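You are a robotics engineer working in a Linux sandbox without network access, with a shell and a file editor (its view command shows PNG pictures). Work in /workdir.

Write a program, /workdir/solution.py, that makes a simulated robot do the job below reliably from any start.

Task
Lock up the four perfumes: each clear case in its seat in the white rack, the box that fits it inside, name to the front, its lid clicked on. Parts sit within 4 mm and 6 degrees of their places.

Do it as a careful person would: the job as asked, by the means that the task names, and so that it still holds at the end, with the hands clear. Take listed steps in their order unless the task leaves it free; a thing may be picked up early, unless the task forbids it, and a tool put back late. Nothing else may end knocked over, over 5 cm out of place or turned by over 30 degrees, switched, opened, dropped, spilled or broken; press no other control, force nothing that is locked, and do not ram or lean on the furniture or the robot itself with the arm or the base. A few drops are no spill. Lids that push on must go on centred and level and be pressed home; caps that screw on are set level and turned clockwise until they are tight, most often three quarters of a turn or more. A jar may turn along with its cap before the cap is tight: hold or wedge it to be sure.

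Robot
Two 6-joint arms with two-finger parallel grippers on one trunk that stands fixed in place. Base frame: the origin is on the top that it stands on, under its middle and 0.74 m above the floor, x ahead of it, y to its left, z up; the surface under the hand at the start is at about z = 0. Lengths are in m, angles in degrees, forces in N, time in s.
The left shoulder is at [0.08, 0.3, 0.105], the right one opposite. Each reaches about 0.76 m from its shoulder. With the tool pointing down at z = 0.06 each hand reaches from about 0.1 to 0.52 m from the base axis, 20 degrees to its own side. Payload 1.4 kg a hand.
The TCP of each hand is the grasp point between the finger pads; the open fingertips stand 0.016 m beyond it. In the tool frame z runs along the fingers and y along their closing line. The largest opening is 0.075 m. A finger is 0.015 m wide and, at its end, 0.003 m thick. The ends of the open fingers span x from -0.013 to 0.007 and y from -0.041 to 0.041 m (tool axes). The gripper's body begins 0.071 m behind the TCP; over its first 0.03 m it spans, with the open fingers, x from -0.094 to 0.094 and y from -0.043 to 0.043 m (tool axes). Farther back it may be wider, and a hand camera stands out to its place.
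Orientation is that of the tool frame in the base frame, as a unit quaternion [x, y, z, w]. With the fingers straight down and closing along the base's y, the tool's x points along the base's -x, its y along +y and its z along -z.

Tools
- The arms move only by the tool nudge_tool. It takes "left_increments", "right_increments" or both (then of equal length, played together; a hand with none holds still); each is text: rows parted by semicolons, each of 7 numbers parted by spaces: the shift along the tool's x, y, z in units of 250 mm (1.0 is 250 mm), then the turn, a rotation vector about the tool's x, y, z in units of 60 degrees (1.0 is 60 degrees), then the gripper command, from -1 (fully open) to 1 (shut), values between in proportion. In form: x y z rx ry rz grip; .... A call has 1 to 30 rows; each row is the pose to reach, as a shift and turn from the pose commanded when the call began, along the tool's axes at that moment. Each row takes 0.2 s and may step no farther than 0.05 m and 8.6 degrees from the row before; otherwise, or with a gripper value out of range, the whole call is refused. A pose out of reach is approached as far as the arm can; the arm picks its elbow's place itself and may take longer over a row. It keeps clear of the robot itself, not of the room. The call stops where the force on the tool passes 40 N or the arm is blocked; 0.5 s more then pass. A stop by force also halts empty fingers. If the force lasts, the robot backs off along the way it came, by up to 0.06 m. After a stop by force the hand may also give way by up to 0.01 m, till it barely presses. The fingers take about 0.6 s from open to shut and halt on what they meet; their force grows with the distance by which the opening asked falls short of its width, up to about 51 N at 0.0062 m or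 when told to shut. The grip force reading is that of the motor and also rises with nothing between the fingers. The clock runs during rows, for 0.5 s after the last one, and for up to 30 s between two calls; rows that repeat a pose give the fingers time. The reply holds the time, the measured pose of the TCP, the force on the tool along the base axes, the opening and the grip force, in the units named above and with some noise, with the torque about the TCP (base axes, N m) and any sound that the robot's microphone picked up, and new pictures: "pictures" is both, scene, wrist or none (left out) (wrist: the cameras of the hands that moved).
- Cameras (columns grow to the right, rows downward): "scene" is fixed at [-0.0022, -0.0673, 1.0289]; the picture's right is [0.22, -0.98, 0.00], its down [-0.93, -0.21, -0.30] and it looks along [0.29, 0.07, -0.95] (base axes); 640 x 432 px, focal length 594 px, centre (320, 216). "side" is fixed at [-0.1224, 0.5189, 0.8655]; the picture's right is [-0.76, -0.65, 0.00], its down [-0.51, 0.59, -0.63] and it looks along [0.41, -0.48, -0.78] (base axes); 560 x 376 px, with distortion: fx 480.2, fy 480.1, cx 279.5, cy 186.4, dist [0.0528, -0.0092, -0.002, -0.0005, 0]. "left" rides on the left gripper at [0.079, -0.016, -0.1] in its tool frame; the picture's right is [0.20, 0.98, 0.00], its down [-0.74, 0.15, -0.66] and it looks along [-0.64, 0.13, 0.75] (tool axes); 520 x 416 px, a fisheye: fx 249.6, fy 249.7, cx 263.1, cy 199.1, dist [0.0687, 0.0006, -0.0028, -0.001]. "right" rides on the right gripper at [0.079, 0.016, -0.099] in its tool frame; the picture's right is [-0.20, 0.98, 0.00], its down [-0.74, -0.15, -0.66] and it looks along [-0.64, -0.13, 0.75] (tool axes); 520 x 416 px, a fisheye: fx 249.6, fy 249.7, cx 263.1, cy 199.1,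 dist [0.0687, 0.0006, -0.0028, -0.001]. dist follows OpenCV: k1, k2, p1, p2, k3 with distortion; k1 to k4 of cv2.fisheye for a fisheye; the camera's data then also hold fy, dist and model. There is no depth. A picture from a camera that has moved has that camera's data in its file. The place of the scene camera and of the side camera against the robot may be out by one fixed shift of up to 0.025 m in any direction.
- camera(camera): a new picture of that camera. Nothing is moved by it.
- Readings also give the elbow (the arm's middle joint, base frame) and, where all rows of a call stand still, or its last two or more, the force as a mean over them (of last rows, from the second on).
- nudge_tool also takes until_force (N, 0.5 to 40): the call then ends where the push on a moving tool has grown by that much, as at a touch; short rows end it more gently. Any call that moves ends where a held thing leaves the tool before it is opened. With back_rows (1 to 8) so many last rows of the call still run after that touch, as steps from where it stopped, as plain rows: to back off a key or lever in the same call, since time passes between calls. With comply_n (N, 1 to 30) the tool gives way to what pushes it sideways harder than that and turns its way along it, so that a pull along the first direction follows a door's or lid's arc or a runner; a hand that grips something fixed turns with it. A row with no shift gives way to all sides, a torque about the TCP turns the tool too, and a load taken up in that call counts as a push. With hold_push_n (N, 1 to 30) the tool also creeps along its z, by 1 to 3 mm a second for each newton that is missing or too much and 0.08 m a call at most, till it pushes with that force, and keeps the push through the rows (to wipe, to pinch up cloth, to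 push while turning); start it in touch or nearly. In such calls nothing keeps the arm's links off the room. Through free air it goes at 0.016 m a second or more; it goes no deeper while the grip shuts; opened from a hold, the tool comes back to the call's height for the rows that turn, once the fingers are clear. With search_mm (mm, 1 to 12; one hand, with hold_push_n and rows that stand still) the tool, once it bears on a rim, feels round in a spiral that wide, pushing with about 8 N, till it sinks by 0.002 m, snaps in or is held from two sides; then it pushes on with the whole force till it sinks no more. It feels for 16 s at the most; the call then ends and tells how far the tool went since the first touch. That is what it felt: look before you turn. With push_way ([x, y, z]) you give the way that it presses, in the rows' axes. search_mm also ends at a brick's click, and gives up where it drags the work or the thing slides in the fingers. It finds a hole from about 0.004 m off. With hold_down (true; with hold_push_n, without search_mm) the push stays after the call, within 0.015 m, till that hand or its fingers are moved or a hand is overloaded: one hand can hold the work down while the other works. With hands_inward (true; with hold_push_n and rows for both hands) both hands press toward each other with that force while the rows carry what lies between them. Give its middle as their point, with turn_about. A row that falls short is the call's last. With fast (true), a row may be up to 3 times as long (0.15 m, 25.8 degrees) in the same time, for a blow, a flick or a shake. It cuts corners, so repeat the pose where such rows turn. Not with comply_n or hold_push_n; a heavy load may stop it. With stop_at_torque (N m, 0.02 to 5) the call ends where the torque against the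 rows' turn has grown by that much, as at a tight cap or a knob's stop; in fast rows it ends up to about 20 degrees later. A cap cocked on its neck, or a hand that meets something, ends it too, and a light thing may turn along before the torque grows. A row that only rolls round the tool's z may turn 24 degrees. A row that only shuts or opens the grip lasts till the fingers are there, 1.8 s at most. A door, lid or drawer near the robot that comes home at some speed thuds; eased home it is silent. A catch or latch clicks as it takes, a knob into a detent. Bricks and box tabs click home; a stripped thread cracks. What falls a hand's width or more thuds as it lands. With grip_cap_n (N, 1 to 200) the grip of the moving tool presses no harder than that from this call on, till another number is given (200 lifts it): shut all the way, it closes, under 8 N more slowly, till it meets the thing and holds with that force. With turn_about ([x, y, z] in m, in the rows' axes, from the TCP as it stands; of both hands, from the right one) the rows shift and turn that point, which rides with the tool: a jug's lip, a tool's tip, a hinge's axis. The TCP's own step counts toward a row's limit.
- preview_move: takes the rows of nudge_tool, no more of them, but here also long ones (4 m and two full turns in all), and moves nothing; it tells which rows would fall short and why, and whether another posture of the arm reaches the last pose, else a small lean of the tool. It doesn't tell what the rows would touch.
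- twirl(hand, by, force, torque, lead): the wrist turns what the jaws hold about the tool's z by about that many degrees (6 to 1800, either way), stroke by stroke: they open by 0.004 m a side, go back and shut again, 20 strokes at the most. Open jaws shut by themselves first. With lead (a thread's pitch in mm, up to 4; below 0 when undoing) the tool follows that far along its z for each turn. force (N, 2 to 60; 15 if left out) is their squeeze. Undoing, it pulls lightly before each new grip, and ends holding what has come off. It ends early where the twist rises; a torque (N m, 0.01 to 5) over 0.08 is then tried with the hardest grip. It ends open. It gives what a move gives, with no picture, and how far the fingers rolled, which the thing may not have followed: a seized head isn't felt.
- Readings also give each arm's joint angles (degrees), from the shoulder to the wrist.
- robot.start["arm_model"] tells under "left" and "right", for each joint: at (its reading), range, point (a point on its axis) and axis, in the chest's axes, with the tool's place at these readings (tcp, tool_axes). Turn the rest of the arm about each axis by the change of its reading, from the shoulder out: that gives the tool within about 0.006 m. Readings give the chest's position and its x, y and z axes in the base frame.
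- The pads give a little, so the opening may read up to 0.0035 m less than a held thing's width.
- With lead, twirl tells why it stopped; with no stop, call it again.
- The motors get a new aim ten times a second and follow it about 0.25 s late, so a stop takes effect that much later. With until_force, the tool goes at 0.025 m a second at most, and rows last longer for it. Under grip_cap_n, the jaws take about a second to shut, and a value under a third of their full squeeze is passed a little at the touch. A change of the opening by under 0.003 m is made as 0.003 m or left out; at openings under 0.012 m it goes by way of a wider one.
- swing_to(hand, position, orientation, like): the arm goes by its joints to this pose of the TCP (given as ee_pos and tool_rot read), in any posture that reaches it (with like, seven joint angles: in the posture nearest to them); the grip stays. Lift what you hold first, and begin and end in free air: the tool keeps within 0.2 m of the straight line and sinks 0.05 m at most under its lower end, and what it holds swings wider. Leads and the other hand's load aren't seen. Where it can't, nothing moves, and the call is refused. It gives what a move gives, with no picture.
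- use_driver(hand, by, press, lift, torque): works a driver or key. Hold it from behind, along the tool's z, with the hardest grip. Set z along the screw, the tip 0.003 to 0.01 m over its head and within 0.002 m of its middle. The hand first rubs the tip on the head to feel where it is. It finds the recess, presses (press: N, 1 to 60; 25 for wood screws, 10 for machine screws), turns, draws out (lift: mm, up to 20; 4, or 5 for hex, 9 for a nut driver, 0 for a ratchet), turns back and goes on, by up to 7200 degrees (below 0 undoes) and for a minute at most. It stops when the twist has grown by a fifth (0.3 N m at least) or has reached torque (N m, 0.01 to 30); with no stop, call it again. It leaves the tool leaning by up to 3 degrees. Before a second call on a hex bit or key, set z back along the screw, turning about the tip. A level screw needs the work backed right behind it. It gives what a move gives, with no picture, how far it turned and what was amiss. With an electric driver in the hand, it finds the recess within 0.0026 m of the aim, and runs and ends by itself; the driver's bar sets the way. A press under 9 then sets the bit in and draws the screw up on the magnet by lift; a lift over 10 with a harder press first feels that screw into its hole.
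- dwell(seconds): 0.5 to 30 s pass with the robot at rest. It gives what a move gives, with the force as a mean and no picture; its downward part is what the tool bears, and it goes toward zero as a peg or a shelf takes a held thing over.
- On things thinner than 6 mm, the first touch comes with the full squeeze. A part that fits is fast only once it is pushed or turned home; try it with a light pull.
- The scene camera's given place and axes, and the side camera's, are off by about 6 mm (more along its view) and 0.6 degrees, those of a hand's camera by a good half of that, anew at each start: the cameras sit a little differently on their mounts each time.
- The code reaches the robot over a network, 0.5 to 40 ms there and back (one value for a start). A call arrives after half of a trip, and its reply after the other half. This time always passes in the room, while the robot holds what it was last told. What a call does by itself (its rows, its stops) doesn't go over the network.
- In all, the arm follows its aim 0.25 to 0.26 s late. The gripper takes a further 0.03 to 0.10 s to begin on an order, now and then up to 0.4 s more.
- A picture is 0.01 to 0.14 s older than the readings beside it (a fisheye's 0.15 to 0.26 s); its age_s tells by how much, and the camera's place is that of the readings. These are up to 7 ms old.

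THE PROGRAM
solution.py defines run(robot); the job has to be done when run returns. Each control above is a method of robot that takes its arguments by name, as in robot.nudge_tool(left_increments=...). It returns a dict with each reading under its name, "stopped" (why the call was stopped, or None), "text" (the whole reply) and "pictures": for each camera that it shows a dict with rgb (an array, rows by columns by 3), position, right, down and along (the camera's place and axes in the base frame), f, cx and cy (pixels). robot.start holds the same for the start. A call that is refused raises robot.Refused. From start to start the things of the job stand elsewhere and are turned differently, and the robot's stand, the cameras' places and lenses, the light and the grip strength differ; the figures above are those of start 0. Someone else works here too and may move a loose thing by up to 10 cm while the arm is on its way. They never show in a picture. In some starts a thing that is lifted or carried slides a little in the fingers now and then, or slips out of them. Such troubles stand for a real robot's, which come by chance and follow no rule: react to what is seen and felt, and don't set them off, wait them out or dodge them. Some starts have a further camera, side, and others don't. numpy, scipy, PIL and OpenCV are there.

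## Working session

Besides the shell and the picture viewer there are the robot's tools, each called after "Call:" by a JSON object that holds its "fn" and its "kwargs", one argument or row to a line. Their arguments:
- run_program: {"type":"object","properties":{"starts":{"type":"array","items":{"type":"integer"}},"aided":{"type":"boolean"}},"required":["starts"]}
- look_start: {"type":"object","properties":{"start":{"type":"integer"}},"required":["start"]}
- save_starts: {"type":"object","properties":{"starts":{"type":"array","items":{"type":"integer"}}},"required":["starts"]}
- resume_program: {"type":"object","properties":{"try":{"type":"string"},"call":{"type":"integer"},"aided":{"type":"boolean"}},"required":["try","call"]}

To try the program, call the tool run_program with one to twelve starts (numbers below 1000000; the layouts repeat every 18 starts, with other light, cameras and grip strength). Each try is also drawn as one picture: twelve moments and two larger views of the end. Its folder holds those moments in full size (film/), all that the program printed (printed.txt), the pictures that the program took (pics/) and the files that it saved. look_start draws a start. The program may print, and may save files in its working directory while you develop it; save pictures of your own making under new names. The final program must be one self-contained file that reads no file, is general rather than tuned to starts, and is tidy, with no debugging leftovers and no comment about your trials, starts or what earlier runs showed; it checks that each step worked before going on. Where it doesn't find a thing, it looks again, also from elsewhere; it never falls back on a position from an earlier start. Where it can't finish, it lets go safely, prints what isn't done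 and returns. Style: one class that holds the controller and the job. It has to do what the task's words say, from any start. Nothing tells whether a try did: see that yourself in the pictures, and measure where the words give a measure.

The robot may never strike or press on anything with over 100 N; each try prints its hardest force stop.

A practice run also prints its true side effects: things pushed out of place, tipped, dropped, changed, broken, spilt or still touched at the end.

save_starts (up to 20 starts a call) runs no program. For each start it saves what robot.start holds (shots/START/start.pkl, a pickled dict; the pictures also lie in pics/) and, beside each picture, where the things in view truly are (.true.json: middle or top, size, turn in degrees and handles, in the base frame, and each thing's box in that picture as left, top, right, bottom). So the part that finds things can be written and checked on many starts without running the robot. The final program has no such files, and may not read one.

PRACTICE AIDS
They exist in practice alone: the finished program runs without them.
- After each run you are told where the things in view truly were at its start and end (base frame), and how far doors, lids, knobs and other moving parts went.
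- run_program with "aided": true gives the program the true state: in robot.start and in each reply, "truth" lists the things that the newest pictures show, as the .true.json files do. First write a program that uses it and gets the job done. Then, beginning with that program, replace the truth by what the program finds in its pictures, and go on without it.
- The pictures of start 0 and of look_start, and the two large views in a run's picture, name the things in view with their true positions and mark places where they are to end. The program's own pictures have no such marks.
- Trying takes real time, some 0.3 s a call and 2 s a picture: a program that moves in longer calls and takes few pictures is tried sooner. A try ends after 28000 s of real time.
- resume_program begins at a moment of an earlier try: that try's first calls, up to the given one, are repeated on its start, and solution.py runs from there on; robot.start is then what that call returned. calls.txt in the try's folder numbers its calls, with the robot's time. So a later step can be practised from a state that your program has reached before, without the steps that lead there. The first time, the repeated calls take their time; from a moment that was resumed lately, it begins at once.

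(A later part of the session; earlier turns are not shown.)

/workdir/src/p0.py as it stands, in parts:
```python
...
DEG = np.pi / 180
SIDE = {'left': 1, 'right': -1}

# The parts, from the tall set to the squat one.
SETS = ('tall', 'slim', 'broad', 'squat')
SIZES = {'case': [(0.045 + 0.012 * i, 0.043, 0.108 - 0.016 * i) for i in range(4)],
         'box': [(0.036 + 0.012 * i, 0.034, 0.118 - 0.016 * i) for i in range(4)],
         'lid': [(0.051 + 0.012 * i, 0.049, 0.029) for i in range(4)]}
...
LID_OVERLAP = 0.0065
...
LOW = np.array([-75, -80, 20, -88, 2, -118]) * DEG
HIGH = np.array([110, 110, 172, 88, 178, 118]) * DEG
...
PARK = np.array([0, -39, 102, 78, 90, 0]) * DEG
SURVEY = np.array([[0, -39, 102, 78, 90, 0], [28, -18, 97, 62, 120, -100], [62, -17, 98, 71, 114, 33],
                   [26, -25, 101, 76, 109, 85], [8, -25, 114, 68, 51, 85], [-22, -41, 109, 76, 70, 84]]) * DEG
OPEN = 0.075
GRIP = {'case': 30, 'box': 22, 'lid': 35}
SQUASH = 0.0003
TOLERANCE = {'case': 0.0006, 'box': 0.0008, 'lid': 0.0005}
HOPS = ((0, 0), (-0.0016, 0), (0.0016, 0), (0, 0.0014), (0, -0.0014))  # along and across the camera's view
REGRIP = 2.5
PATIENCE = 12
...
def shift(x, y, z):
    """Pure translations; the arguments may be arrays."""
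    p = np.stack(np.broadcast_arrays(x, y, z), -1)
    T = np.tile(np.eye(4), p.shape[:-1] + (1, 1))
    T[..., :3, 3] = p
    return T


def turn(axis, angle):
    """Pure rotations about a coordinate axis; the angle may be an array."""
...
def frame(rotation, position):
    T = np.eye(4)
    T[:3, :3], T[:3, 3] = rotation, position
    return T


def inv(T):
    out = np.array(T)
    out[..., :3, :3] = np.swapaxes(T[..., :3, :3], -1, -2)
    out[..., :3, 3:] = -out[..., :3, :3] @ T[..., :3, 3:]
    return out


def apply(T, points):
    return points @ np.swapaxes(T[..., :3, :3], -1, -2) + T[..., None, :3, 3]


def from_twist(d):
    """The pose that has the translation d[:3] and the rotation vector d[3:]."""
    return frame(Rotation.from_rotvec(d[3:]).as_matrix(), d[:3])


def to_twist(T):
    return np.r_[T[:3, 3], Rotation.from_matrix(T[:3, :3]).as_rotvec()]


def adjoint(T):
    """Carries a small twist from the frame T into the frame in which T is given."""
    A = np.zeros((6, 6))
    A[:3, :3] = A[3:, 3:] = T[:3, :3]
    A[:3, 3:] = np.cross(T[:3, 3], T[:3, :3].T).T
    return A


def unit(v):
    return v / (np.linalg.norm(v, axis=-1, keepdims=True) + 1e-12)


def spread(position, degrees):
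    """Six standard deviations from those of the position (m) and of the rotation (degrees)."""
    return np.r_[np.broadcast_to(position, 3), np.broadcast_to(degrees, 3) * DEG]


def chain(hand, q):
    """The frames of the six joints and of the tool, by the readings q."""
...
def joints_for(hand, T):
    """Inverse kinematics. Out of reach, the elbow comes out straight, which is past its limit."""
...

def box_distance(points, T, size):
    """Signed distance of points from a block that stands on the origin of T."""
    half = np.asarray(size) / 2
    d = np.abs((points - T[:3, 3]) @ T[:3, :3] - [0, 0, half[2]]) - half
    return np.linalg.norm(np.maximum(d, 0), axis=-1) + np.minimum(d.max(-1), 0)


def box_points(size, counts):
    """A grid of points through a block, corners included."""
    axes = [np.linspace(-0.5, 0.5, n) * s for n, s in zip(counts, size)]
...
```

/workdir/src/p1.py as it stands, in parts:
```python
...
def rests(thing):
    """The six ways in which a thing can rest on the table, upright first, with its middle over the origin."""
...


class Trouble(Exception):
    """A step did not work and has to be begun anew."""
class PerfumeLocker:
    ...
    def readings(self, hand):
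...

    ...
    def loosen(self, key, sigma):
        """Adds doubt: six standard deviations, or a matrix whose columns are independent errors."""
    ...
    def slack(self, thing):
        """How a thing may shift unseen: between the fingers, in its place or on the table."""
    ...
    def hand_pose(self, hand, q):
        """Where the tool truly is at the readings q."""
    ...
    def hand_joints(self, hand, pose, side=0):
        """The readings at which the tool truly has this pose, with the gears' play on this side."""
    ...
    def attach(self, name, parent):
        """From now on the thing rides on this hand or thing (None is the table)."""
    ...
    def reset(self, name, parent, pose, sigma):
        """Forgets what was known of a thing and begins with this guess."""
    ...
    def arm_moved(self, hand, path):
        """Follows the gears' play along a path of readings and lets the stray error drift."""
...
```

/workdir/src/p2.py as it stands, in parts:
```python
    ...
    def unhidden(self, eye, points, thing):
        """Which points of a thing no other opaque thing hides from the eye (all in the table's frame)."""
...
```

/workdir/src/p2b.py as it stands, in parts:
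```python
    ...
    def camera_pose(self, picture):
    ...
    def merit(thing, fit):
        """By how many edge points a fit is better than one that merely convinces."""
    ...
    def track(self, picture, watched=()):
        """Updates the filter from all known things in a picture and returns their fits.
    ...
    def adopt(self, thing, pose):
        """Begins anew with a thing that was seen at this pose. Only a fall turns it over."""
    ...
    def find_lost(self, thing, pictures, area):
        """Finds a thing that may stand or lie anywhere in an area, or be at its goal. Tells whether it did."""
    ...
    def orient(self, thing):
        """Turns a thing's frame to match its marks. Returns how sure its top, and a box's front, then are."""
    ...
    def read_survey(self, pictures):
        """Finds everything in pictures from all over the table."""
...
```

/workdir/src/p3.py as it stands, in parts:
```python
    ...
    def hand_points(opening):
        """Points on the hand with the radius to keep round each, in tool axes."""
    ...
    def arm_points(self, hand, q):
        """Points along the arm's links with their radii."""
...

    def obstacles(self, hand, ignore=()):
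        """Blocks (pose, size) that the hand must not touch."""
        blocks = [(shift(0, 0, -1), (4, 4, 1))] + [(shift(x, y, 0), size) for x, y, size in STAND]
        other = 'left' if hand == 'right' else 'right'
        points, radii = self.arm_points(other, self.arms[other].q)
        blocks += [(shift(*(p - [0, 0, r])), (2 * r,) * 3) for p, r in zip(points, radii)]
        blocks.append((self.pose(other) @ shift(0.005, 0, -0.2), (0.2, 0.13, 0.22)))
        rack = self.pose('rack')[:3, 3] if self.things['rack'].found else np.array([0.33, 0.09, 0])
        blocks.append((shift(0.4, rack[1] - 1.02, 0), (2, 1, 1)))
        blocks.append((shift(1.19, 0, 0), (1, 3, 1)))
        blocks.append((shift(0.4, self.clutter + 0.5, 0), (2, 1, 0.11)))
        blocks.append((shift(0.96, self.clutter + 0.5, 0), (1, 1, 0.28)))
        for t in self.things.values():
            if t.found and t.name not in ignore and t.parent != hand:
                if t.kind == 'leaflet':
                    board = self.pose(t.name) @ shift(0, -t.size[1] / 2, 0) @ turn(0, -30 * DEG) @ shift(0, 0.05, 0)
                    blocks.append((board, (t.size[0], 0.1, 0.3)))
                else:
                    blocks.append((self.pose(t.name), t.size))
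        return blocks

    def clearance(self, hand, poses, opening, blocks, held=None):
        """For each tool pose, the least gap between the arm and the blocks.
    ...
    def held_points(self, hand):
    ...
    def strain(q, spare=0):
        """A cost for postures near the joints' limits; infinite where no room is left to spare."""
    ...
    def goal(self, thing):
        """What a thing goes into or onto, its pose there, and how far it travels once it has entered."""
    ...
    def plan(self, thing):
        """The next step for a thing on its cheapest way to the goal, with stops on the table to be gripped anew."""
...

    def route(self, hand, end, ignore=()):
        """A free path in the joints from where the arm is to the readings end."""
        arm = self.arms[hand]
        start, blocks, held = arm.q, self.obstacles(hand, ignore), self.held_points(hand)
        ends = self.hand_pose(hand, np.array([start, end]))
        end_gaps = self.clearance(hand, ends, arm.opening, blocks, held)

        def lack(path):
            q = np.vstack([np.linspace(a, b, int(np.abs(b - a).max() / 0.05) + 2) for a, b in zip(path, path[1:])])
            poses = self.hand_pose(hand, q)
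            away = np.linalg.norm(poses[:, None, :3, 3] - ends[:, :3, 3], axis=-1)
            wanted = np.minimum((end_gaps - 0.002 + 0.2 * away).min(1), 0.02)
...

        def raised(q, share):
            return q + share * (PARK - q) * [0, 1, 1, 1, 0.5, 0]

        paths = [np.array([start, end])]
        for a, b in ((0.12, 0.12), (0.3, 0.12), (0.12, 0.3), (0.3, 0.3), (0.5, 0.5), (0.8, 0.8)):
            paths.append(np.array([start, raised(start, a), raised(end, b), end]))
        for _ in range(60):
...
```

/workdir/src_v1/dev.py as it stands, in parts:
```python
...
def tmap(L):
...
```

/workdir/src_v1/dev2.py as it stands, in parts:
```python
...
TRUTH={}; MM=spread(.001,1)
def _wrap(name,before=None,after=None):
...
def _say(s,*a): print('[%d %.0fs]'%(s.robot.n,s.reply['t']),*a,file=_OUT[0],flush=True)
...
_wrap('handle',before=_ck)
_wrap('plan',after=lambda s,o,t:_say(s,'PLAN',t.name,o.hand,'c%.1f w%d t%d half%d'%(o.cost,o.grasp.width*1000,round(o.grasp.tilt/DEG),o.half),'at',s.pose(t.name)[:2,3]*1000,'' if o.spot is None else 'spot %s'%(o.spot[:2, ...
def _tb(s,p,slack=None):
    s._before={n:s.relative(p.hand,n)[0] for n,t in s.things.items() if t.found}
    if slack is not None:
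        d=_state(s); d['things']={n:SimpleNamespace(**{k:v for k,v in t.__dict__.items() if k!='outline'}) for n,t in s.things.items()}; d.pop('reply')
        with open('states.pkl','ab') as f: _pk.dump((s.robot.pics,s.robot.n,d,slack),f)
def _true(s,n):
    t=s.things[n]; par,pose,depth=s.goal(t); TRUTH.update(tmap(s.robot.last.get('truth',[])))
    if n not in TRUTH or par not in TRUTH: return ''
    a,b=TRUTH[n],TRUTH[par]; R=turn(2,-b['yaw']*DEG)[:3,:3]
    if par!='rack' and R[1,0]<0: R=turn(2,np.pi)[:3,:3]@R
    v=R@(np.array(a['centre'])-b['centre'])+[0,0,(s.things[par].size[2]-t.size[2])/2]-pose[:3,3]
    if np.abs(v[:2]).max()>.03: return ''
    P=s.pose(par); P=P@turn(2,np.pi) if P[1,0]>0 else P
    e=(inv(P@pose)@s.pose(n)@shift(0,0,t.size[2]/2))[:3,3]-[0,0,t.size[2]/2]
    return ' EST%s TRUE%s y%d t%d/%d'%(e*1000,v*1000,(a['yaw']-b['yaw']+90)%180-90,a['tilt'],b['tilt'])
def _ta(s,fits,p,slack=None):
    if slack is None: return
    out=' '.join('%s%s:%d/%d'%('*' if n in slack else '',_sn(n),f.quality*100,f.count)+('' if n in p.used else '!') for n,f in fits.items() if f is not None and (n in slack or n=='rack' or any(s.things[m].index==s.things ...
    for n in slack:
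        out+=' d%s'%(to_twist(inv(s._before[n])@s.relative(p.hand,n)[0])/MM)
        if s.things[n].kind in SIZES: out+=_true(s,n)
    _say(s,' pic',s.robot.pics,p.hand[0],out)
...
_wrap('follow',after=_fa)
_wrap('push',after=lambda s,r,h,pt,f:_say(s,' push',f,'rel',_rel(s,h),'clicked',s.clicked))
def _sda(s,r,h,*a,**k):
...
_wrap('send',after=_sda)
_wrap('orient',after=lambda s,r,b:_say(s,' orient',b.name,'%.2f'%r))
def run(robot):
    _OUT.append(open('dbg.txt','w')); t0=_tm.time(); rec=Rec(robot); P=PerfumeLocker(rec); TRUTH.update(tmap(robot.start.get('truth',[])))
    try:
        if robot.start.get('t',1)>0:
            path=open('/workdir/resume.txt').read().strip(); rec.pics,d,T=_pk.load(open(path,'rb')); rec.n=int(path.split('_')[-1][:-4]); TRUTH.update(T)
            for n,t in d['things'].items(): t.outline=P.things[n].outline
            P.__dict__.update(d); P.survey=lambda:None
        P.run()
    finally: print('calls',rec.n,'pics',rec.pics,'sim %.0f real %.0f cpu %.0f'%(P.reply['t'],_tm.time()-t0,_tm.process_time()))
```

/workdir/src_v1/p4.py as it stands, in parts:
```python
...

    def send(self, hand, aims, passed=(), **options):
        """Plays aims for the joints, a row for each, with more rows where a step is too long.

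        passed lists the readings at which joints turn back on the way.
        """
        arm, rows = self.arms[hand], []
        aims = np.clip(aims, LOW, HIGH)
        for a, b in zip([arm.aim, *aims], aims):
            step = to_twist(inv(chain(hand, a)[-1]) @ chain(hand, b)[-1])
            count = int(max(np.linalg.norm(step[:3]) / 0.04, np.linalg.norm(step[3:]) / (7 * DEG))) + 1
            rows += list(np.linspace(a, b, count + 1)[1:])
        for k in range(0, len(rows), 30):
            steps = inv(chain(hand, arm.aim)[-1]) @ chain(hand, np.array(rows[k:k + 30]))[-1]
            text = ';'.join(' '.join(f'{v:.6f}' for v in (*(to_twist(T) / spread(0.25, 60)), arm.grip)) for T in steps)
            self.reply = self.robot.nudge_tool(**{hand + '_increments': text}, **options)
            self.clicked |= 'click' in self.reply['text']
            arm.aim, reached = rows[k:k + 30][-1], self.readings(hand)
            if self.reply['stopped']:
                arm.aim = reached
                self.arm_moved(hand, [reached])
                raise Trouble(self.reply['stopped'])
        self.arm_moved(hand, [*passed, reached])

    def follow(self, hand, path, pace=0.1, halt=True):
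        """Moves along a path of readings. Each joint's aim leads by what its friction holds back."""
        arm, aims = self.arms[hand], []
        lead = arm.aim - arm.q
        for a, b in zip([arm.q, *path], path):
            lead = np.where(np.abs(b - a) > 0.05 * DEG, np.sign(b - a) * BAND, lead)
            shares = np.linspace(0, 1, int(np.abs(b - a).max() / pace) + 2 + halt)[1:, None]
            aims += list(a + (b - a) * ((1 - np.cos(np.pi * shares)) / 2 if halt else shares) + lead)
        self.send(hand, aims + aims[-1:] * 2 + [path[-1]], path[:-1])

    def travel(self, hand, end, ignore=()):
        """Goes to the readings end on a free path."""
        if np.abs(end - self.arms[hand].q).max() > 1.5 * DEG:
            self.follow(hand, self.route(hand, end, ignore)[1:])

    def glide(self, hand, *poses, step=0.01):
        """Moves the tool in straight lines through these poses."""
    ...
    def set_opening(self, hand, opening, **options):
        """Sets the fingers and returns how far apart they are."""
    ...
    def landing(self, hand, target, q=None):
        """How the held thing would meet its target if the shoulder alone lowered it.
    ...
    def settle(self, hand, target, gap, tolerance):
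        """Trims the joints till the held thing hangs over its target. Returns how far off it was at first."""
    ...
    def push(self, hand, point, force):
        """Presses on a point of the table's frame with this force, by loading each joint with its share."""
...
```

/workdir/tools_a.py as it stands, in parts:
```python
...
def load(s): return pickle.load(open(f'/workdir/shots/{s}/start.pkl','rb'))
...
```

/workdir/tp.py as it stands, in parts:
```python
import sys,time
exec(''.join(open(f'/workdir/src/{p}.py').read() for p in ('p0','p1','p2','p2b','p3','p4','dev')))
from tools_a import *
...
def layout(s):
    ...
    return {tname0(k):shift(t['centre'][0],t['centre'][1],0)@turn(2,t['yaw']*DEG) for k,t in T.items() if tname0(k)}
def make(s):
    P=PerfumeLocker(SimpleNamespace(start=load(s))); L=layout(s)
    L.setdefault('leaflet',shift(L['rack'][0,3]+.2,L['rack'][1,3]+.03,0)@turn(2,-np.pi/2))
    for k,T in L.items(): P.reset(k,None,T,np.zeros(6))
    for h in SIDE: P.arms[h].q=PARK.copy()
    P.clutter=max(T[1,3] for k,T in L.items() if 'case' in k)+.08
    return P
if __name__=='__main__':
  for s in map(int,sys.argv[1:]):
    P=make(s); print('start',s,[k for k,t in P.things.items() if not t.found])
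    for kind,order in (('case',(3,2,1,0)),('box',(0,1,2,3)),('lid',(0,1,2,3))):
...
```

```bash
cd /workdir && cat > ed.py <<'E'
def sub(f,pairs):
    p=open(f'/workdir/src/{f}.py').read()
    for a,b in pairs:
        assert p.count(a)==1,(f,a,p.count(a))
        p=p.replace(a,b)
    open(f'/workdir/src/{f}.py','w').write(p)
def cut(f,a,b,new):
    p=open(f'/workdir/src/{f}.py').read(); i=p.index(a); j=p.index(b,i) if b else len(p)
    open(f'/workdir/src/{f}.py','w').write(p[:i]+new+p[j:])
E
python3 - <<'E'
from ed import *
sub('p0',[("HOPS = ((0, 0), (-0.0016, 0), (0.0016, 0), (0, 0.0014), (0, -0.0014))  # along and across the camera's view","HOPS = ((0, 0), (0, 0), (0.0016, 0), (-0.0016, 0), (0, 0.0014), (0, -0.0014))  # toward the camera and across its view")])
sub('p3',[("""    def obstacles(self, hand, ignore=()):
        \"\"\"Blocks (pose, size) that the hand must not touch.\"\"\"""","""    def obstacles(self, hand, ignore=(), other_arm=PARK):
        \"\"\"Blocks (pose, size) that the hand must not touch.\"\"\""""),
("""        other = 'left' if hand == 'right' else 'right'
        points, radii = self.arm_points(other, self.arms[other].q)
""","""        points, radii = self.arm_points(OTHER[hand], other_arm)
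"""),("self.pose(other) @ shift(0.005, 0, -0.2)","self.hand_pose(OTHER[hand], other_arm) @ shift(0.005, 0, -0.2)"),
("def route(self, hand, end, ignore=()):","def route(self, hand, end):"),
("self.obstacles(hand, ignore), self.held_points(hand)","self.obstacles(hand, (), self.arms[OTHER[hand]].q), self.held_points(hand)"),
("""
        def raised(q, share):
            return q + share * (PARK - q) * [0, 1, 1, 1, 0.5, 0]
""",""),
("""    def route(self""",'''    def viewpoint(self, point, wish):
        """A free hand and its readings for a good view of a point; wish gives the cost of directions from there."""
        options = []
        for hand, arm in self.arms.items():
            if arm.held is None:
                azimuth, roll, slant, distance = self.random.uniform([0, 0, 0.2, 0.2], [6.3, 6.3, 1.15, 0.36], (4000, 4)).T
                cameras = shift(*point) @ turn(2, azimuth) @ turn(0, np.pi - slant) @ turn(2, roll) @ shift(0, 0, -distance)
                tools = cameras @ turn(0, -18 * DEG) @ inv(arm.camera)
                q = self.hand_joints(hand, tools)
                cost = self.strain(q) + wish(unit(cameras[:, :3, 3] - point)) + 0.2 * np.abs(q - arm.q).max(1) + 5 * distance
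                k = np.flatnonzero(np.isfinite(cost) & (tools[:, 2, 3] > 0.16) & (cameras[:, 2, 3] > 0.17))
                k = k[np.argsort(cost[k])[:60]]
                if len(k):
                    k = k[self.clearance(hand, tools[k], OPEN, self.obstacles(hand)) > 0.025]
                options += [(cost[j] + 2 * ~self.unhidden(cameras[j, :3, 3], point[None], None)[0], hand, q[j]) for j in k]
        if not options:
            raise Trouble('no place to look from')
        return min(options, key=lambda o: o[0])[1:]

    def route(self''')])
sub('p0',[("SIDE = {'left': 1, 'right': -1}\n","SIDE = {'left': 1, 'right': -1}\nOTHER = {'left': 'right', 'right': 'left'}\n"),
("def box_distance",'''def raised(q, share):
    """Readings drawn up and back by this share of the way to the parking posture."""
    return q + share * (PARK - q) * [0, 1, 1, 1, 0.5, 0]


def box_distance''')])
cut('p4',"    def send","    def follow",'''    def send(self, hand, aims, passed=(), **options):
        """Plays aims for the joints, a row for each, with more rows where a step is too long.

        passed lists the readings at which joints turn back on the way.
        """
        arm, rows = self.arms[hand], []
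        aims = np.clip(aims, LOW, HIGH)
        for a, b in zip([arm.aim, *aims], aims):
            step = to_twist(inv(chain(hand, a)[-1]) @ chain(hand, b)[-1])
            count = int(max(np.linalg.norm(step[:3]) / 0.04, np.linalg.norm(step[3:]) / (7 * DEG))) + 1
            rows += list(np.linspace(a, b, count + 1)[1:])
        for part in (np.array(rows[k:k + 30]) for k in range(0, len(rows), 30)):
            steps = inv(chain(hand, arm.aim)[-1]) @ chain(hand, part)[-1]
            text = ';'.join(' '.join(f'{v:.6f}' for v in (*(to_twist(T) / spread(0.25, 60)), arm.grip)) for T in steps)
            self.reply = self.robot.nudge_tool(**{hand + '_increments': text}, **options)
            self.snapped |= any(sound in str(self.reply.get('heard')) for sound in ('snap', 'click'))
            stopped, reached = self.reply['stopped'], self.readings(hand)
            arm.aim = reached if stopped else part[-1]
            slipped = arm.held and self.reply[hand + '_grip_width'] < arm.opening - 0.008
            if stopped or slipped:
                break
        self.arm_moved(hand, [reached] if stopped else [*passed, reached])
        if slipped:
            thing, arm.held = self.things[arm.held], None
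            self.attach(thing.name, None)
            thing.found, thing.fallen = False, True
            raise Trouble('it slipped out of the fingers')
        if stopped:
            raise Trouble(stopped)

''')
sub('p4',[("def travel(self, hand, end, ignore=()):","def travel(self, hand, end):"),("self.route(hand, end, ignore)","self.route(hand, end)")])
open('src/p5.py','w').write('''
    # ------------------------------------------------------------------ looking

    def look(self, hand, thing):
        """Takes a picture and tells whether the thing shows near where it is expected.

        Other things that are plainly gone from their places on the table count as lost.
        """
        self.loosen(thing.name, self.slack(thing) / 10)
        fits = self.track(self.picture(hand), [thing.name])
        for name, fit in fits.items():
            other = self.things[name]
            if other.parent is None and other.setbacks < 2 and fit is not None and fit.count >= 50 and fit.quality < 0.3:
                other.found = False
        return self.merit(thing, fits.get(thing.name)) >= 0

    def lost(self):
        return [t for t in self.things.values() if not t.found and t.setbacks < PATIENCE]

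    def watch(self, hand, thing):
        """Looks at a thing before working with it, and breaks off if something is amiss."""
        if not self.look(hand, thing):
            thing.found, thing.bad_grip = (True, True) if thing.parent in SIDE else (False, False)
            raise Trouble('it is not where it should be')
        if self.lost():
            raise Trouble(f'the {self.lost()[0].name} has been moved')

    def view(self, point, wish):
        """A picture of a point, from a direction that costs little by wish."""
        hand, q = self.viewpoint(point, wish)
        self.travel(OTHER[hand], PARK)
        self.travel(hand, q)
        return self.picture(hand)

    def survey(self, jitter):
        """Looks over the table with both hands."""
        pictures = []
        for hand in SIDE:
            self.follow(hand, [joints_for(hand, shift(-0.01, 0, 0.06) @ self.pose(hand) @ turn(1, -10 * DEG)), PARK])
        for hand in SIDE:
            taken = []
            for q in SURVEY + self.random.uniform(-jitter, jitter, SURVEY.shape) * [1, 0, 0, 1, 1, 2]:
                self.follow(hand, [q])
                taken.append(self.picture(hand))
            self.follow(hand, [PARK])
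            pictures += [taken[k] for k in (4, 2, 3, 5, 1, 0)]
        self.read_survey(pictures)

    def search(self, thing):
        """Looks for a lost thing from more and more places, round where it was last."""
        thing.setbacks += 1
        for hand, arm in self.arms.items():
            self.travel(hand, raised(arm.q, 0.5))
            if arm.held is None and arm.opening < OPEN - 0.005:
                self.set_opening(hand, OPEN)
        x, y = np.clip(self.pose(thing.name)[:2, 3], (0.15, -0.45), (0.55, 0.45))
        pictures, directions = [], [np.zeros(3)]
        for radius in (0.15, 0.22, 0.3, 0.45):
            area = (max(x - radius, 0.03), min(x + radius, 0.7), max(y - radius, -0.62), min(y + radius, 0.62))
            for angle in self.random.uniform(0, 6.3) + np.arange(3) * 120 * DEG:
                point = np.array([x, y, 0.02]) + (radius - 0.15) * np.array([np.cos(angle), np.sin(angle), 0])
                point = np.clip(point, (0.15, -0.45, 0), (0.55, 0.45, 1))
                picture = self.view(point, lambda way: 3 * np.exp(6 * (way @ np.transpose(directions) - 1)).sum(1))
                self.track(picture)
                pictures.append(picture)
                directions.append(unit(self.camera_pose(picture)[:3, 3] - point))
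            if self.find_lost(thing, pictures, area):
                break
        else:
            thing.setbacks += 3
            raise Trouble(f'the {thing.name} is not to be found')
        if thing.kind in SIZES:
            self.inspect(thing)
            self.clutter = max(self.clutter, self.pose(thing.name)[1, 3] + 0.06)
            thing.done = thing.kind != 'lid' and self.in_place(thing)
            if thing.done:
                self.attach(thing.name, self.goal(thing)[0])

    def inspect(self, thing):
        """Looks at the marked faces of a thing till it is sure which way round it is."""
        for _ in range(4):
            if self.orient(thing) > 1:
                break
            pose = self.pose(thing.name) @ shift(0, 0, thing.size[2] / 2)
            normal = pose[:3, 1 if thing.kind == 'box' else 2]
            self.track(self.view(pose[:3, 3], lambda way: -5 * np.abs(way @ normal)), [thing.name])
        self.orient(thing)

    def in_place(self, thing):
        parent, pose, _ = self.goal(thing)
        errors = [to_twist(inv(self.pose(parent) @ pose @ turn(2, half * np.pi)) @ self.pose(thing.name))
                  for half in ((0,) if thing.kind == 'box' else (0, 1))]
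        return (np.abs(errors) < spread(0.004, 6)).all(1).any()

    # ------------------------------------------------------------------ the job

    def pick(self, thing, step):
        """Grips a thing and lifts it. Tells whether it did; a thing that stands otherwise needs a new plan."""
        hand, arm, expected = step.hand, self.arms[step.hand], self.pose(thing.name)
        blocks, stations = self.obstacles(hand, [thing.name]), self.stations(step.tool, 0)
        openings = np.minimum(step.width + np.array([0.03, 0.024, 0.018, 0.012]), OPEN)
        self.set_opening(hand, next((o for o in openings if self.clearance(hand, stations, o, blocks).min() > 0.006), openings[-1]))
        self.travel(hand, self.hand_joints(hand, stations[1]))
        self.watch(hand, thing)
        self.orient(thing)
        if np.linalg.norm(to_twist(inv(expected) @ self.pose(thing.name)) / spread(0.012, 10)) > 1:
            return False
        grip = self.pose(thing.name) @ inv(expected) @ step.tool @ shift(0, -arm.centre, 0)
        self.glide(hand, grip @ shift(0, 0, -0.035), grip, step=0.007)
        opening = arm.opening
        width = self.set_opening(hand, 0, grip_cap_n=GRIP[thing.kind]) + SQUASH
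        closing = (inv(grip) @ self.pose(thing.name) @ thing.sides)[:, 1, :3]
        misfit = np.abs(thing.size[np.abs(closing).argmax(1)] - width)
        if misfit.min() > 0.002:
            thing.found = False
            self.set_opening(hand, opening)
            self.glide(hand, grip @ shift(0, 0, -0.045))
            raise Trouble('the grip missed')
        thing.marks -= 20 * (misfit > misfit.min())
        self.orient(thing)
        self.take(hand, thing)
        self.glide(hand, shift(0, 0, 0.03) @ self.pose(hand))
        if self.look(hand, thing):
            arm.centre += 0.6 * ((self.mean[thing.name] @ [0, 0, thing.size[2] / 2, 1])[1] - arm.centre)
        return True

    def take(self, hand, thing):
        """Notes that the fingers have shut on a thing, which squares and centres it between them."""
        self.attach(thing.name, hand)
        self.arms[hand].held, thing.bad_grip = thing.name, False
        pose = self.mean[thing.name]
        axis = pose[:3, np.abs(pose[1, :3]).argmax()]
        pose = from_twist(np.r_[0, 0, 0, np.cross(axis, [0, np.sign(axis[1]), 0])]) @ pose
        self.mean[thing.name] = shift(0, self.arms[hand].centre - (pose @ [0, 0, thing.size[2] / 2, 1])[1], 0) @ pose
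        self.loosen(thing.name, adjoint(inv(pose)) * spread([0.001, 0.002, 0.001], [1, 0.7, 1]))

    def release(self, hand, thing, parent, pose):
        """Lets go of a thing that will then have this pose in its parent's frame, and draws back."""
        arm = self.arms[hand]
        arm.held = None
        self.reset(thing.name, parent, pose, np.zeros(6))
        self.loosen(thing.name, self.slack(thing))
        self.set_opening(hand, min(arm.opening + 0.013, OPEN))
        self.glide(hand, self.pose(hand) @ shift(0, 0, -0.045))

    def put_down(self, hand, thing, stand):
        """Sets the held thing down on the table."""
        self.travel(hand, self.hand_joints(hand, shift(0, 0, 0.03) @ stand @ inv(self.mean[thing.name])))
        self.look(hand, thing)
        if self.lost():
            raise Trouble(f'the {self.lost()[0].name} has been moved')
        tool = stand @ inv(self.mean[thing.name])
        self.glide(hand, shift(0, 0, 0.01) @ tool, shift(0, 0, -0.003) @ tool, step=0.005)
        thing.fallen = stand[2, 2] < 0.9
        self.release(hand, thing, None, stand)

    def insert(self, hand, thing, half):
        """Puts the held thing in its place and checks that it is there."""
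        arm, (parent, pose, depth) = self.arms[hand], self.goal(thing)
        pose = pose @ turn(2, half * np.pi)
        entry = LID_OVERLAP if thing.kind == 'lid' else depth
        gap, tolerance = depth - entry + 0.01, TOLERANCE[thing.kind]

        def target(height):
            return self.pose(parent) @ shift(0, 0, height) @ pose

        def tool(height):
            return target(height) @ inv(self.mean[thing.name])

        def height():
            return (inv(target(0)) @ self.pose(thing.name))[2, 3]

        def hover(rise):
            return self.landing(hand, target(entry + gap + rise), self.hand_joints(hand, tool(entry)))[2]

        def press(force):
            self.push(hand, self.pose(thing.name)[:3, 3], np.array([0, 0, -force]))

        def enter(hop):
            """Lines the thing up, a hop aside, and lowers it. Tells whether it went in."""
            aside = shift(*(hop @ unit(self.mean[thing.name][:2, :2])), 0)
            for trim in range(3):
                self.watch(hand, thing)
                if trim == 0:
                    self.follow(hand, [hover(0)], pace=0.02)
                if self.settle(hand, target(entry) @ aside, gap, tolerance) < 2 * tolerance and trim:
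                    break
            self.follow(hand, [self.landing(hand, target(entry - 0.009))[2]], pace=0.006, halt=False)
            if height() > entry - 0.0035:
                press(8)
                self.look(hand, thing)
            if height() < entry - 0.0035:
                return True
            self.follow(hand, [self.landing(hand, target(entry + gap + 0.005))[2]], pace=0.02)
            self.loosen(parent, self.slack(self.things[parent]) / 3)
            return False

        def seat():
            """Takes the thing that has entered all the way home. A box is let go where the fingers reach the rim."""
            if thing.kind == 'lid':
                for force in (8, 16, 24, 31):
                    press(force)
                    if self.snapped:
                        return
                raise Trouble('it does not click')
            fingers = apply(inv(self.mean[thing.name]), self.hand_points(arm.opening)[:, :3])
            rest = max(depth + 0.002 - fingers[:, 2].min(), -0.001)
            self.glide(hand, tool(rest), step=0.008 if thing.kind == 'box' else 0.003)
            if height() > rest + 0.004:
                press(8)
            if height() > rest + 0.005:
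                raise Trouble('it sticks')

        self.snapped = False
        self.travel(hand, hover(0.012))
        try:
            if not any(enter(np.array(hop)) for hop in HOPS):
                thing.bad_grip, self.things[parent].found = True, False
                raise Trouble('it does not go in')
            seat()
        except Trouble:
            if arm.held is None or not (thing.kind == 'lid' and self.snapped):
                if arm.held and height() < depth + 0.008:
                    self.glide(hand, tool(depth + 0.02), step=0.005)
                raise
        thing.done = thing.kind == 'lid'
        self.release(hand, thing, parent, pose)
        if thing.kind == 'box':
            self.loosen(parent, self.slack(self.things[parent]))
        if not thing.done:
            thing.done = thing.found = self.look(hand, thing) and self.in_place(thing)

    def handle(self, thing):
        """Brings a thing to its place, or to where it can be gripped better."""
        if self.lost():
            return self.search(self.lost()[0])
        thing.setbacks += 0.5
        if thing.parent not in SIDE:
            self.inspect(thing)
            step = self.plan(thing)
            thing.stand = step.stand
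            self.travel(OTHER[step.hand], PARK)
            if not self.pick(thing, step):
                return
        step = self.plan(thing)
        self.travel(OTHER[step.hand], PARK)
        if step.stand is None:
            self.insert(step.hand, thing, step.half)
        else:
            self.put_down(step.hand, thing, step.stand)

    def next_thing(self):
        """The thing to work on: one in a hand, else cases, then boxes, then lids. What gives trouble waits."""
        names = [f'{name} case' for name in SETS[::-1]] + [f'{name} {kind}' for kind in ('box', 'lid') for name in SETS]
        ready = []
        for thing in (self.things[name] for name in names):
            before = [self.things[f'{SETS[thing.index]} {kind}'] for kind in list(SIZES)[:list(SIZES).index(thing.kind)]]
            if not thing.done and thing.setbacks < PATIENCE and all(t.done for t in before):
                ready.append(thing)
        return min(ready, key=lambda t: (t.parent not in SIDE, t.setbacks // 4), default=None)

    def attempt(self, step, *arguments):
        """Runs a step and tells whether it went without trouble."""
        try:
            step(*arguments)
            return True
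        except (Trouble, self.robot.Refused, np.linalg.LinAlgError) as trouble:
            print('TROUBLE', getattr(arguments[0], 'name', step.__name__), trouble)
            return False

    def run(self):
        if any(self.attempt(self.survey, jitter * DEG) for jitter in (0, 6, 10)):
            while thing := self.next_thing():
                if not self.attempt(self.handle, thing):
                    thing.setbacks += 0.5
        for hand in SIDE:
            self.attempt(self.travel, hand, PARK)
        for thing in self.things.values():
            if thing.kind in SIZES and not thing.done:
                print(f'Not done: the {thing.name} is not in its place.')


def run(robot):
    PerfumeLocker(robot).run()
''')
p=open('src/dev2.py').read()
p=p.replace("""_wrap('plan',after=lambda s,o,t:_say(s,'PLAN',t.name,o.hand,'c%.1f w%d t%d half%d'%(o.cost,o.grasp.width*1000,round(o.grasp.tilt/DEG),o.half),'at',s.pose(t.name)[:2,3]*1000,'' if o.spot is None else 'spot %s'%(o.spot[:2,3]*1000)))""",
"""def _pl(s,o,t):
    g=inv(s.mean[t.name]) if t.parent in SIDE else inv(s.pose(t.name))@o.tool
    if t.parent not in SIDE or (o.stand is None)!=(t.stand is None) or o.stand is not None and not np.allclose(o.stand,t.stand):
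        _say(s,'PLAN' if t.parent not in SIDE else ' REPLAN',t.name,o.hand,'w%d t%d half%d'%(o.width*1000,round(np.arctan2(-g[2,0],-g[2,2])/DEG),o.half),'at',s.pose(t.name)[:3,3]*1000,'up%.1f'%s.pose(t.name)[2,2],'' if o.stand is None else 'stand %s up%.0f'%(o.stand[:2,3]*1000,o.stand[2,2]))
_wrap('plan',after=_pl)
_wrap('search',before=lambda s,t:_say(s,'SEARCH',t.name,s.pose(t.name)[:3,3]*1000),after=lambda s,r,t:_say(s,' FOUND',t.name,(s.pose(t.name)@[0,0,t.size[2]/2,1])[:3]*1000,'up%.1f'%s.pose(t.name)[2,2],'done',t.done,'TRUE',TRUTH.get(t.name,{}).get('centre'),TRUTH.get(t.name,{}).get('tilt')))
_wrap('view',after=lambda s,p,*a:_say(s,' view',s.robot.pics,p.hand,s.camera_pose(p)[:3,3]*1000))
_wrap('survey',after=lambda s,r,j:_say(s,'SURVEY missing',[t.name for t in s.lost()],'marks',[round(s.orient(t),1) for t in s.things.values() if t.kind=='box']))""")
p=p.replace("def _tb(s,p,slack=None):","def _tb(s,p,slack=()):").replace("if slack is not None:","TRUTH.update(tmap(s.robot.last.get('truth',[])))\n    if slack and 'inner' not in p.cues:").replace("def _ta(s,fits,p,slack=None):","def _ta(s,fits,p,slack=()):").replace("if slack is None: return","if not slack: return")
p=p.replace("(n in slack or n=='rack' or","(n in slack or n=='rack' or f.quality<.4 and f.count>40 or")
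p=p.replace("s.clicked","s.snapped").replace("_wrap('orient',after=lambda s,r,b:_say(s,' orient',b.name,'%.2f'%r))\n","").replace("P.survey=lambda:None","P.survey=lambda j:None")
p=p.replace("def run(robot):","""def _att(s,step,*a):
    try: step(*a); return True
    except (Trouble,s.robot.Refused,np.linalg.LinAlgError) as e:
        _say(s,'TROUBLE',getattr(a[0],'name',''),repr(e)[:150]); print('T',s.robot.n,getattr(a[0],'name',''),str(e)[:50]); return False
PerfumeLocker.attempt=_att
def run(robot):""")
open('src/dev2.py','w').write(p)
p=open('tp.py').read(); p=p[:p.index("def make(s)")].replace("'p4','dev'","'p4','p5','dev'")+'''def make(s):
    P=PerfumeLocker(SimpleNamespace(start=load(s),Refused=KeyError)); L=layout(s)
    L.setdefault('leaflet',shift(L['rack'][0,3]+.2,L['rack'][1,3]+.03,0)@turn(2,-np.pi/2))
    for k,T in L.items(): P.adopt(P.things[k],T); P.things[k].marks[0]+=5
    for h in SIDE:
        P.arms[h].q=PARK.copy(); d=P.reply['pictures'][h]
        P.arms[h].camera=inv(chain(h,P.readings(h))[-1])@frame(Rotation.from_matrix(np.array([d['right'],d['down'],d['along']]).T).as_matrix(),d['position'])
    P.clutter=max(T[1,3] for k,T in L.items() if 'case' in k)+.08
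    return P
'''
open('tp.py','w').write(p)
E
cat > tk.py <<'E'
# kinematic job simulation: tests the planner and routes on the true layouts, with noise, moves and drops
from tp import *
def sim(s,mode,verbose=False):
    P=make(s%18); rnd=np.random.default_rng(s); P.random=np.random.default_rng(s); log=[]; P.lack=0
    for h in SIDE: P.mean[h,'zero']=rnd.normal(0,1.5*DEG,6); P.mean[h,'base']=from_twist(rnd.normal(0,1,6)*spread(.008,.5))
    def follow(h,path,**k): P.arms[h].q=np.array(path[-1])
    P.follow=follow; P.inspect=lambda t:None
    victim=rnd.choice([n for n,t in P.things.items() if t.kind in SIZES]); st=dict(armed=mode!='plain')
    def scatter(t,rest,radius):
        c=P.pose(t.name)[:2,3]
        for _ in range(500):
            a,r=rnd.uniform(0,6.3),rnd.uniform(.3,1)*radius; T=shift(c[0]+r*np.cos(a),c[1]+r*np.sin(a),0)@turn(2,rnd.uniform(0,6.3))@rest
            pts=apply(T,box_points(t.size,(6,5,6)))
            if min(box_distance(pts,B,z).min() for B,z in P.obstacles('left',[t.name])[1:])>.004: break
        P.reset(t.name,None,T,np.zeros(6)); t.fallen=T[2,2]<.9; t.setbacks+=1.5; log.append('<%s up%.0f at %s>'%(t.name,T[2,2],np.round(T[:2,3],2)))
    def pick(t,step):
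        h=step.hand; P.travel(h,P.hand_joints(h,step.tool@shift(0,0,-.045)))
        if st['armed'] and t.name==victim:
            st['armed']=False; scatter(t,rests(t)[0 if mode=='move' else rnd.integers(1,6)],.1); return False
        P.arms[h].q=P.hand_joints(h,step.tool); P.attach(t.name,h); P.arms[h].held=t.name
        P.mean[t.name]=from_twist(rnd.normal(0,1,6)*spread(.0015,1))@P.mean[t.name]; P.arms[h].q=P.hand_joints(h,shift(0,0,.03)@step.tool); return True
    def let(h,t,parent,pose,rise):
        tool=P.pose(parent)@pose@inv(P.mean[t.name]); P.travel(h,P.hand_joints(h,shift(0,0,rise)@tool))
        g=inv(P.mean[t.name]); log.append('%s%s:%s%d%s'%(t.name[:2],t.kind[0],h[0],round(np.arctan2(-g[2,0],-g[2,2])/DEG),'' if parent else '*'))
        P.arms[h].held=None; P.reset(t.name,parent,pose,np.zeros(6)); P.arms[h].q=P.hand_joints(h,tool@shift(0,0,-.045))
    def put(h,t,stand):
        let(h,t,None,shift(*stand[:2,3],0)@shift(*rnd.normal(0,.003,2),0)@turn(2,rnd.normal(0,1.5*DEG))@shift(*-stand[:2,3],0)@stand,.03); t.fallen=stand[2,2]<.9
    def ins(h,t,half):
        parent,pose,depth=P.goal(t); let(h,t,parent,pose@turn(2,half*np.pi),depth+.022); t.done=True
    P.pick,P.put_down,P.insert=pick,put,ins; P.survey=lambda j:None
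    def att(step,*a):
        try: step(*a); return True
        except Trouble as e: log.append('!%s %s'%(getattr(a[0],'name',''),e)); return False
    P.attempt=att; t0=time.time()
    import io,contextlib
    with contextlib.redirect_stdout(io.StringIO()) as f: P.run()
    bad=[n for n,t in P.things.items() if t.kind in SIZES and not t.done]
    import itertools
    log=['%s%s'%(k,'x%d'%n if n>1 else '') for k,n in ((k,len(list(g))) for k,g in itertools.groupby(log))]
    return '%d %s %.0fs regrips %d %s'%(s,'FAIL %s'%bad if bad else 'ok',time.time()-t0,sum('*' in l for l in log),' '.join(log if verbose else [l for l in log if l[0] in '<!']))
if __name__=='__main__':
    import multiprocessing as mp,functools
    with mp.Pool(2) as pool:
        for r in pool.imap(functools.partial(sim,mode=sys.argv[1],verbose=len(sys.argv)>4),range(int(sys.argv[2]),int(sys.argv[3]))): print(r,flush=True)
E
export OMP_NUM_THREADS=1 OPENBLAS_NUM_THREADS=1; timeout 550 python3 tk.py plain 0 18 v
```

```text
0 ok 8s regrips 4 sqc:l20 brc:l15 slc:l22 tac:l17 tab:r21* tab:l32 slb:r6* slb:l26 brb:r-1* brb:r25 sqb:r-6* sqb:r21 tal:l20 sll:r36 brl:r19 sql:r5
1 ok 10s regrips 5 sqc:l0* sqc:r10 brc:l10* brc:r25 slc:l25 tac:l15 tab:r40* tab:l36 slb:r39 brb:r5* brb:r26 sqb:r-12* sqb:r29 tal:l18 sll:r29 brl:r-15 sql:r14
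2 ok 6s regrips 2 sqc:r39 brc:l15* brc:r24 slc:l21 tac:l22 tab:r25* tab:l35 slb:r42 brb:r25 sqb:r19 tal:l20 sll:r30 brl:r20 sql:r23
3 ok 13s regrips 3 sqc:l11* sqc:r14 brc:l10* brc:l21 slc:l25 tac:l9 tab:r24* tab:l32 slb:r44 brb:r25 sqb:r36 tal:l24 sll:r37 brl:r28 sql:r30
4 ok 6s regrips 2 sqc:l38 brc:l21 slc:l21 tac:l20 tab:r20* tab:l31 slb:r4* slb:l30 brb:r32 sqb:r19 tal:l20 sll:l25 brl:r21 sql:r20
5 ok 5s regrips 1 sqc:l20 brc:l10 slc:l26 tac:l13 tab:l54* tab:l24 slb:l36 brb:r36 sqb:r29 tal:l19 sll:l14 brl:r25 sql:l25
6 ok 6s regrips 2 sqc:l30 brc:l24 slc:l22 tac:l16 tab:r25* tab:l31 slb:r10* slb:l30 brb:r29 sqb:r35 tal:l18 sll:r35 brl:r24 sql:r26
7 ok 5s regrips 2 sqc:l-5* sqc:r19 brc:l36 slc:l21 tac:l20 tab:r20* tab:l33 slb:r45 brb:r35 sqb:r26 tal:l26 sll:r34 brl:r20 sql:r20
8 ok 8s regrips 4 sqc:l12* sqc:r3 brc:l30 slc:l24 tac:l26 tab:r36* tab:l29 slb:r21* slb:l35 brb:r25 sqb:r24* sqb:r32 tal:l19 sll:r35 brl:r21 sql:r14
9 FAIL ['broad lid'] 55s regrips 3 sqc:l14 brc:l16 slc:l26 tac:l17 tab:l34 slb:r4* slb:l25 brb:r9* brb:l20 sqb:r15* sqb:l24 tal:l19 sll:l15 !broad lid it is out of reachx4 sql:l17 !broad lid it is out of reachx8
10 ok 7s regrips 3 sqc:l21 brc:l17 slc:l19 tac:l19 tab:r25* tab:l25 slb:r14* slb:l24 brb:r29 sqb:r16* sqb:r32 tal:l20 sll:l19 brl:r26 sql:r13
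11 ok 9s regrips 3 sqc:l25 brc:l20 slc:l15 tac:l20 tab:r20* tab:l30 slb:r20* slb:l31 brb:r26 sqb:r-13* sqb:r15 tal:l15 sll:r31 brl:l21 sql:r25
12 ok 5s regrips 1 sqc:l28 brc:l20 slc:l19 tac:l13 tab:r39 slb:r17* slb:r28 brb:r21 sqb:r16 tal:l14 sll:r20 brl:r-21 sql:r15
13 ok 7s regrips 4 sqc:l10* sqc:r19 brc:l20 slc:l20 tac:l15 tab:r19* tab:l30 slb:r5* slb:l29 brb:r26 sqb:r5* sqb:r14 tal:l25 sll:r20 brl:r15 sql:r13
14 ok 7s regrips 2 sqc:l29 brc:l16 slc:l21 tac:l21 tab:r26* tab:l36 slb:r40 brb:r34 sqb:r26* sqb:r30 tal:l24 sll:l20 brl:r24 sql:r31
15 ok 8s regrips 3 sqc:l23 brc:l14 slc:l23 tac:l26 tab:r16* tab:l31 slb:r23* slb:l29 brb:r-6* brb:r35 sqb:r25 tal:l21 sll:r41 brl:r24 sql:r31
16 ok 8s regrips 3 sqc:r28 brc:l5* brc:r16 slc:l25 tac:l25 tab:r20* tab:l35 slb:r16* slb:r34 brb:r25 sqb:r24 tal:l25 sll:r30 brl:r26 sql:r19
17 ok 7s regrips 2 sqc:l3* sqc:r-1 brc:l31 slc:l29 tac:l21 tab:r40* tab:l36 slb:r40 brb:r26 sqb:r-4 tal:l19 sll:r32 brl:r26 sql:r15
```

```bash
cd /workdir && ls && wc -l src/*
```

```text
ak.py
ba.py
build.py
ed.py
ex1.py
ex2.py
faces.pkl
fit4.pkl
fit4b0.pkl
fit4b1.pkl
kin.py
pics
plan.txt
racks.pkl
rec.py
resume.txt
rp.py
runs
shots
solution.py
src
src_v1
start0
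t1.py
t10.py
t11.py
t12.py
t13.py
t14.py
t15.py
t16.py
t17.py
t18.py
t19.py
t2.py
t20.py
t21.py
t22.py
t23.py
t24.py
t25.py
t26.py
t27.py
t28.py
t29.py
t3.py
t30.py
t31.py
t32.py
t33.py
t4.py
t5.py
t6.py
t7.py
t8.py
t9.py
tc.py
td.py
tk.py
tools_a.py
tp.py
ts.py
ts2.py
tv.py
v
vis0.py
    17 src/dev.py
    84 src/dev2.py
    21 src/ex3.py
    46 src/ex4.py
    34 src/ex5.py
   176 src/p0.py
   162 src/p1.py
   249 src/p2.py
   251 src/p2b.py
   276 src/p3.py
   122 src/p4.py
   284 src/p5.py
   182 src/p5x.py
    18 src/rec.py
  1922 total
```

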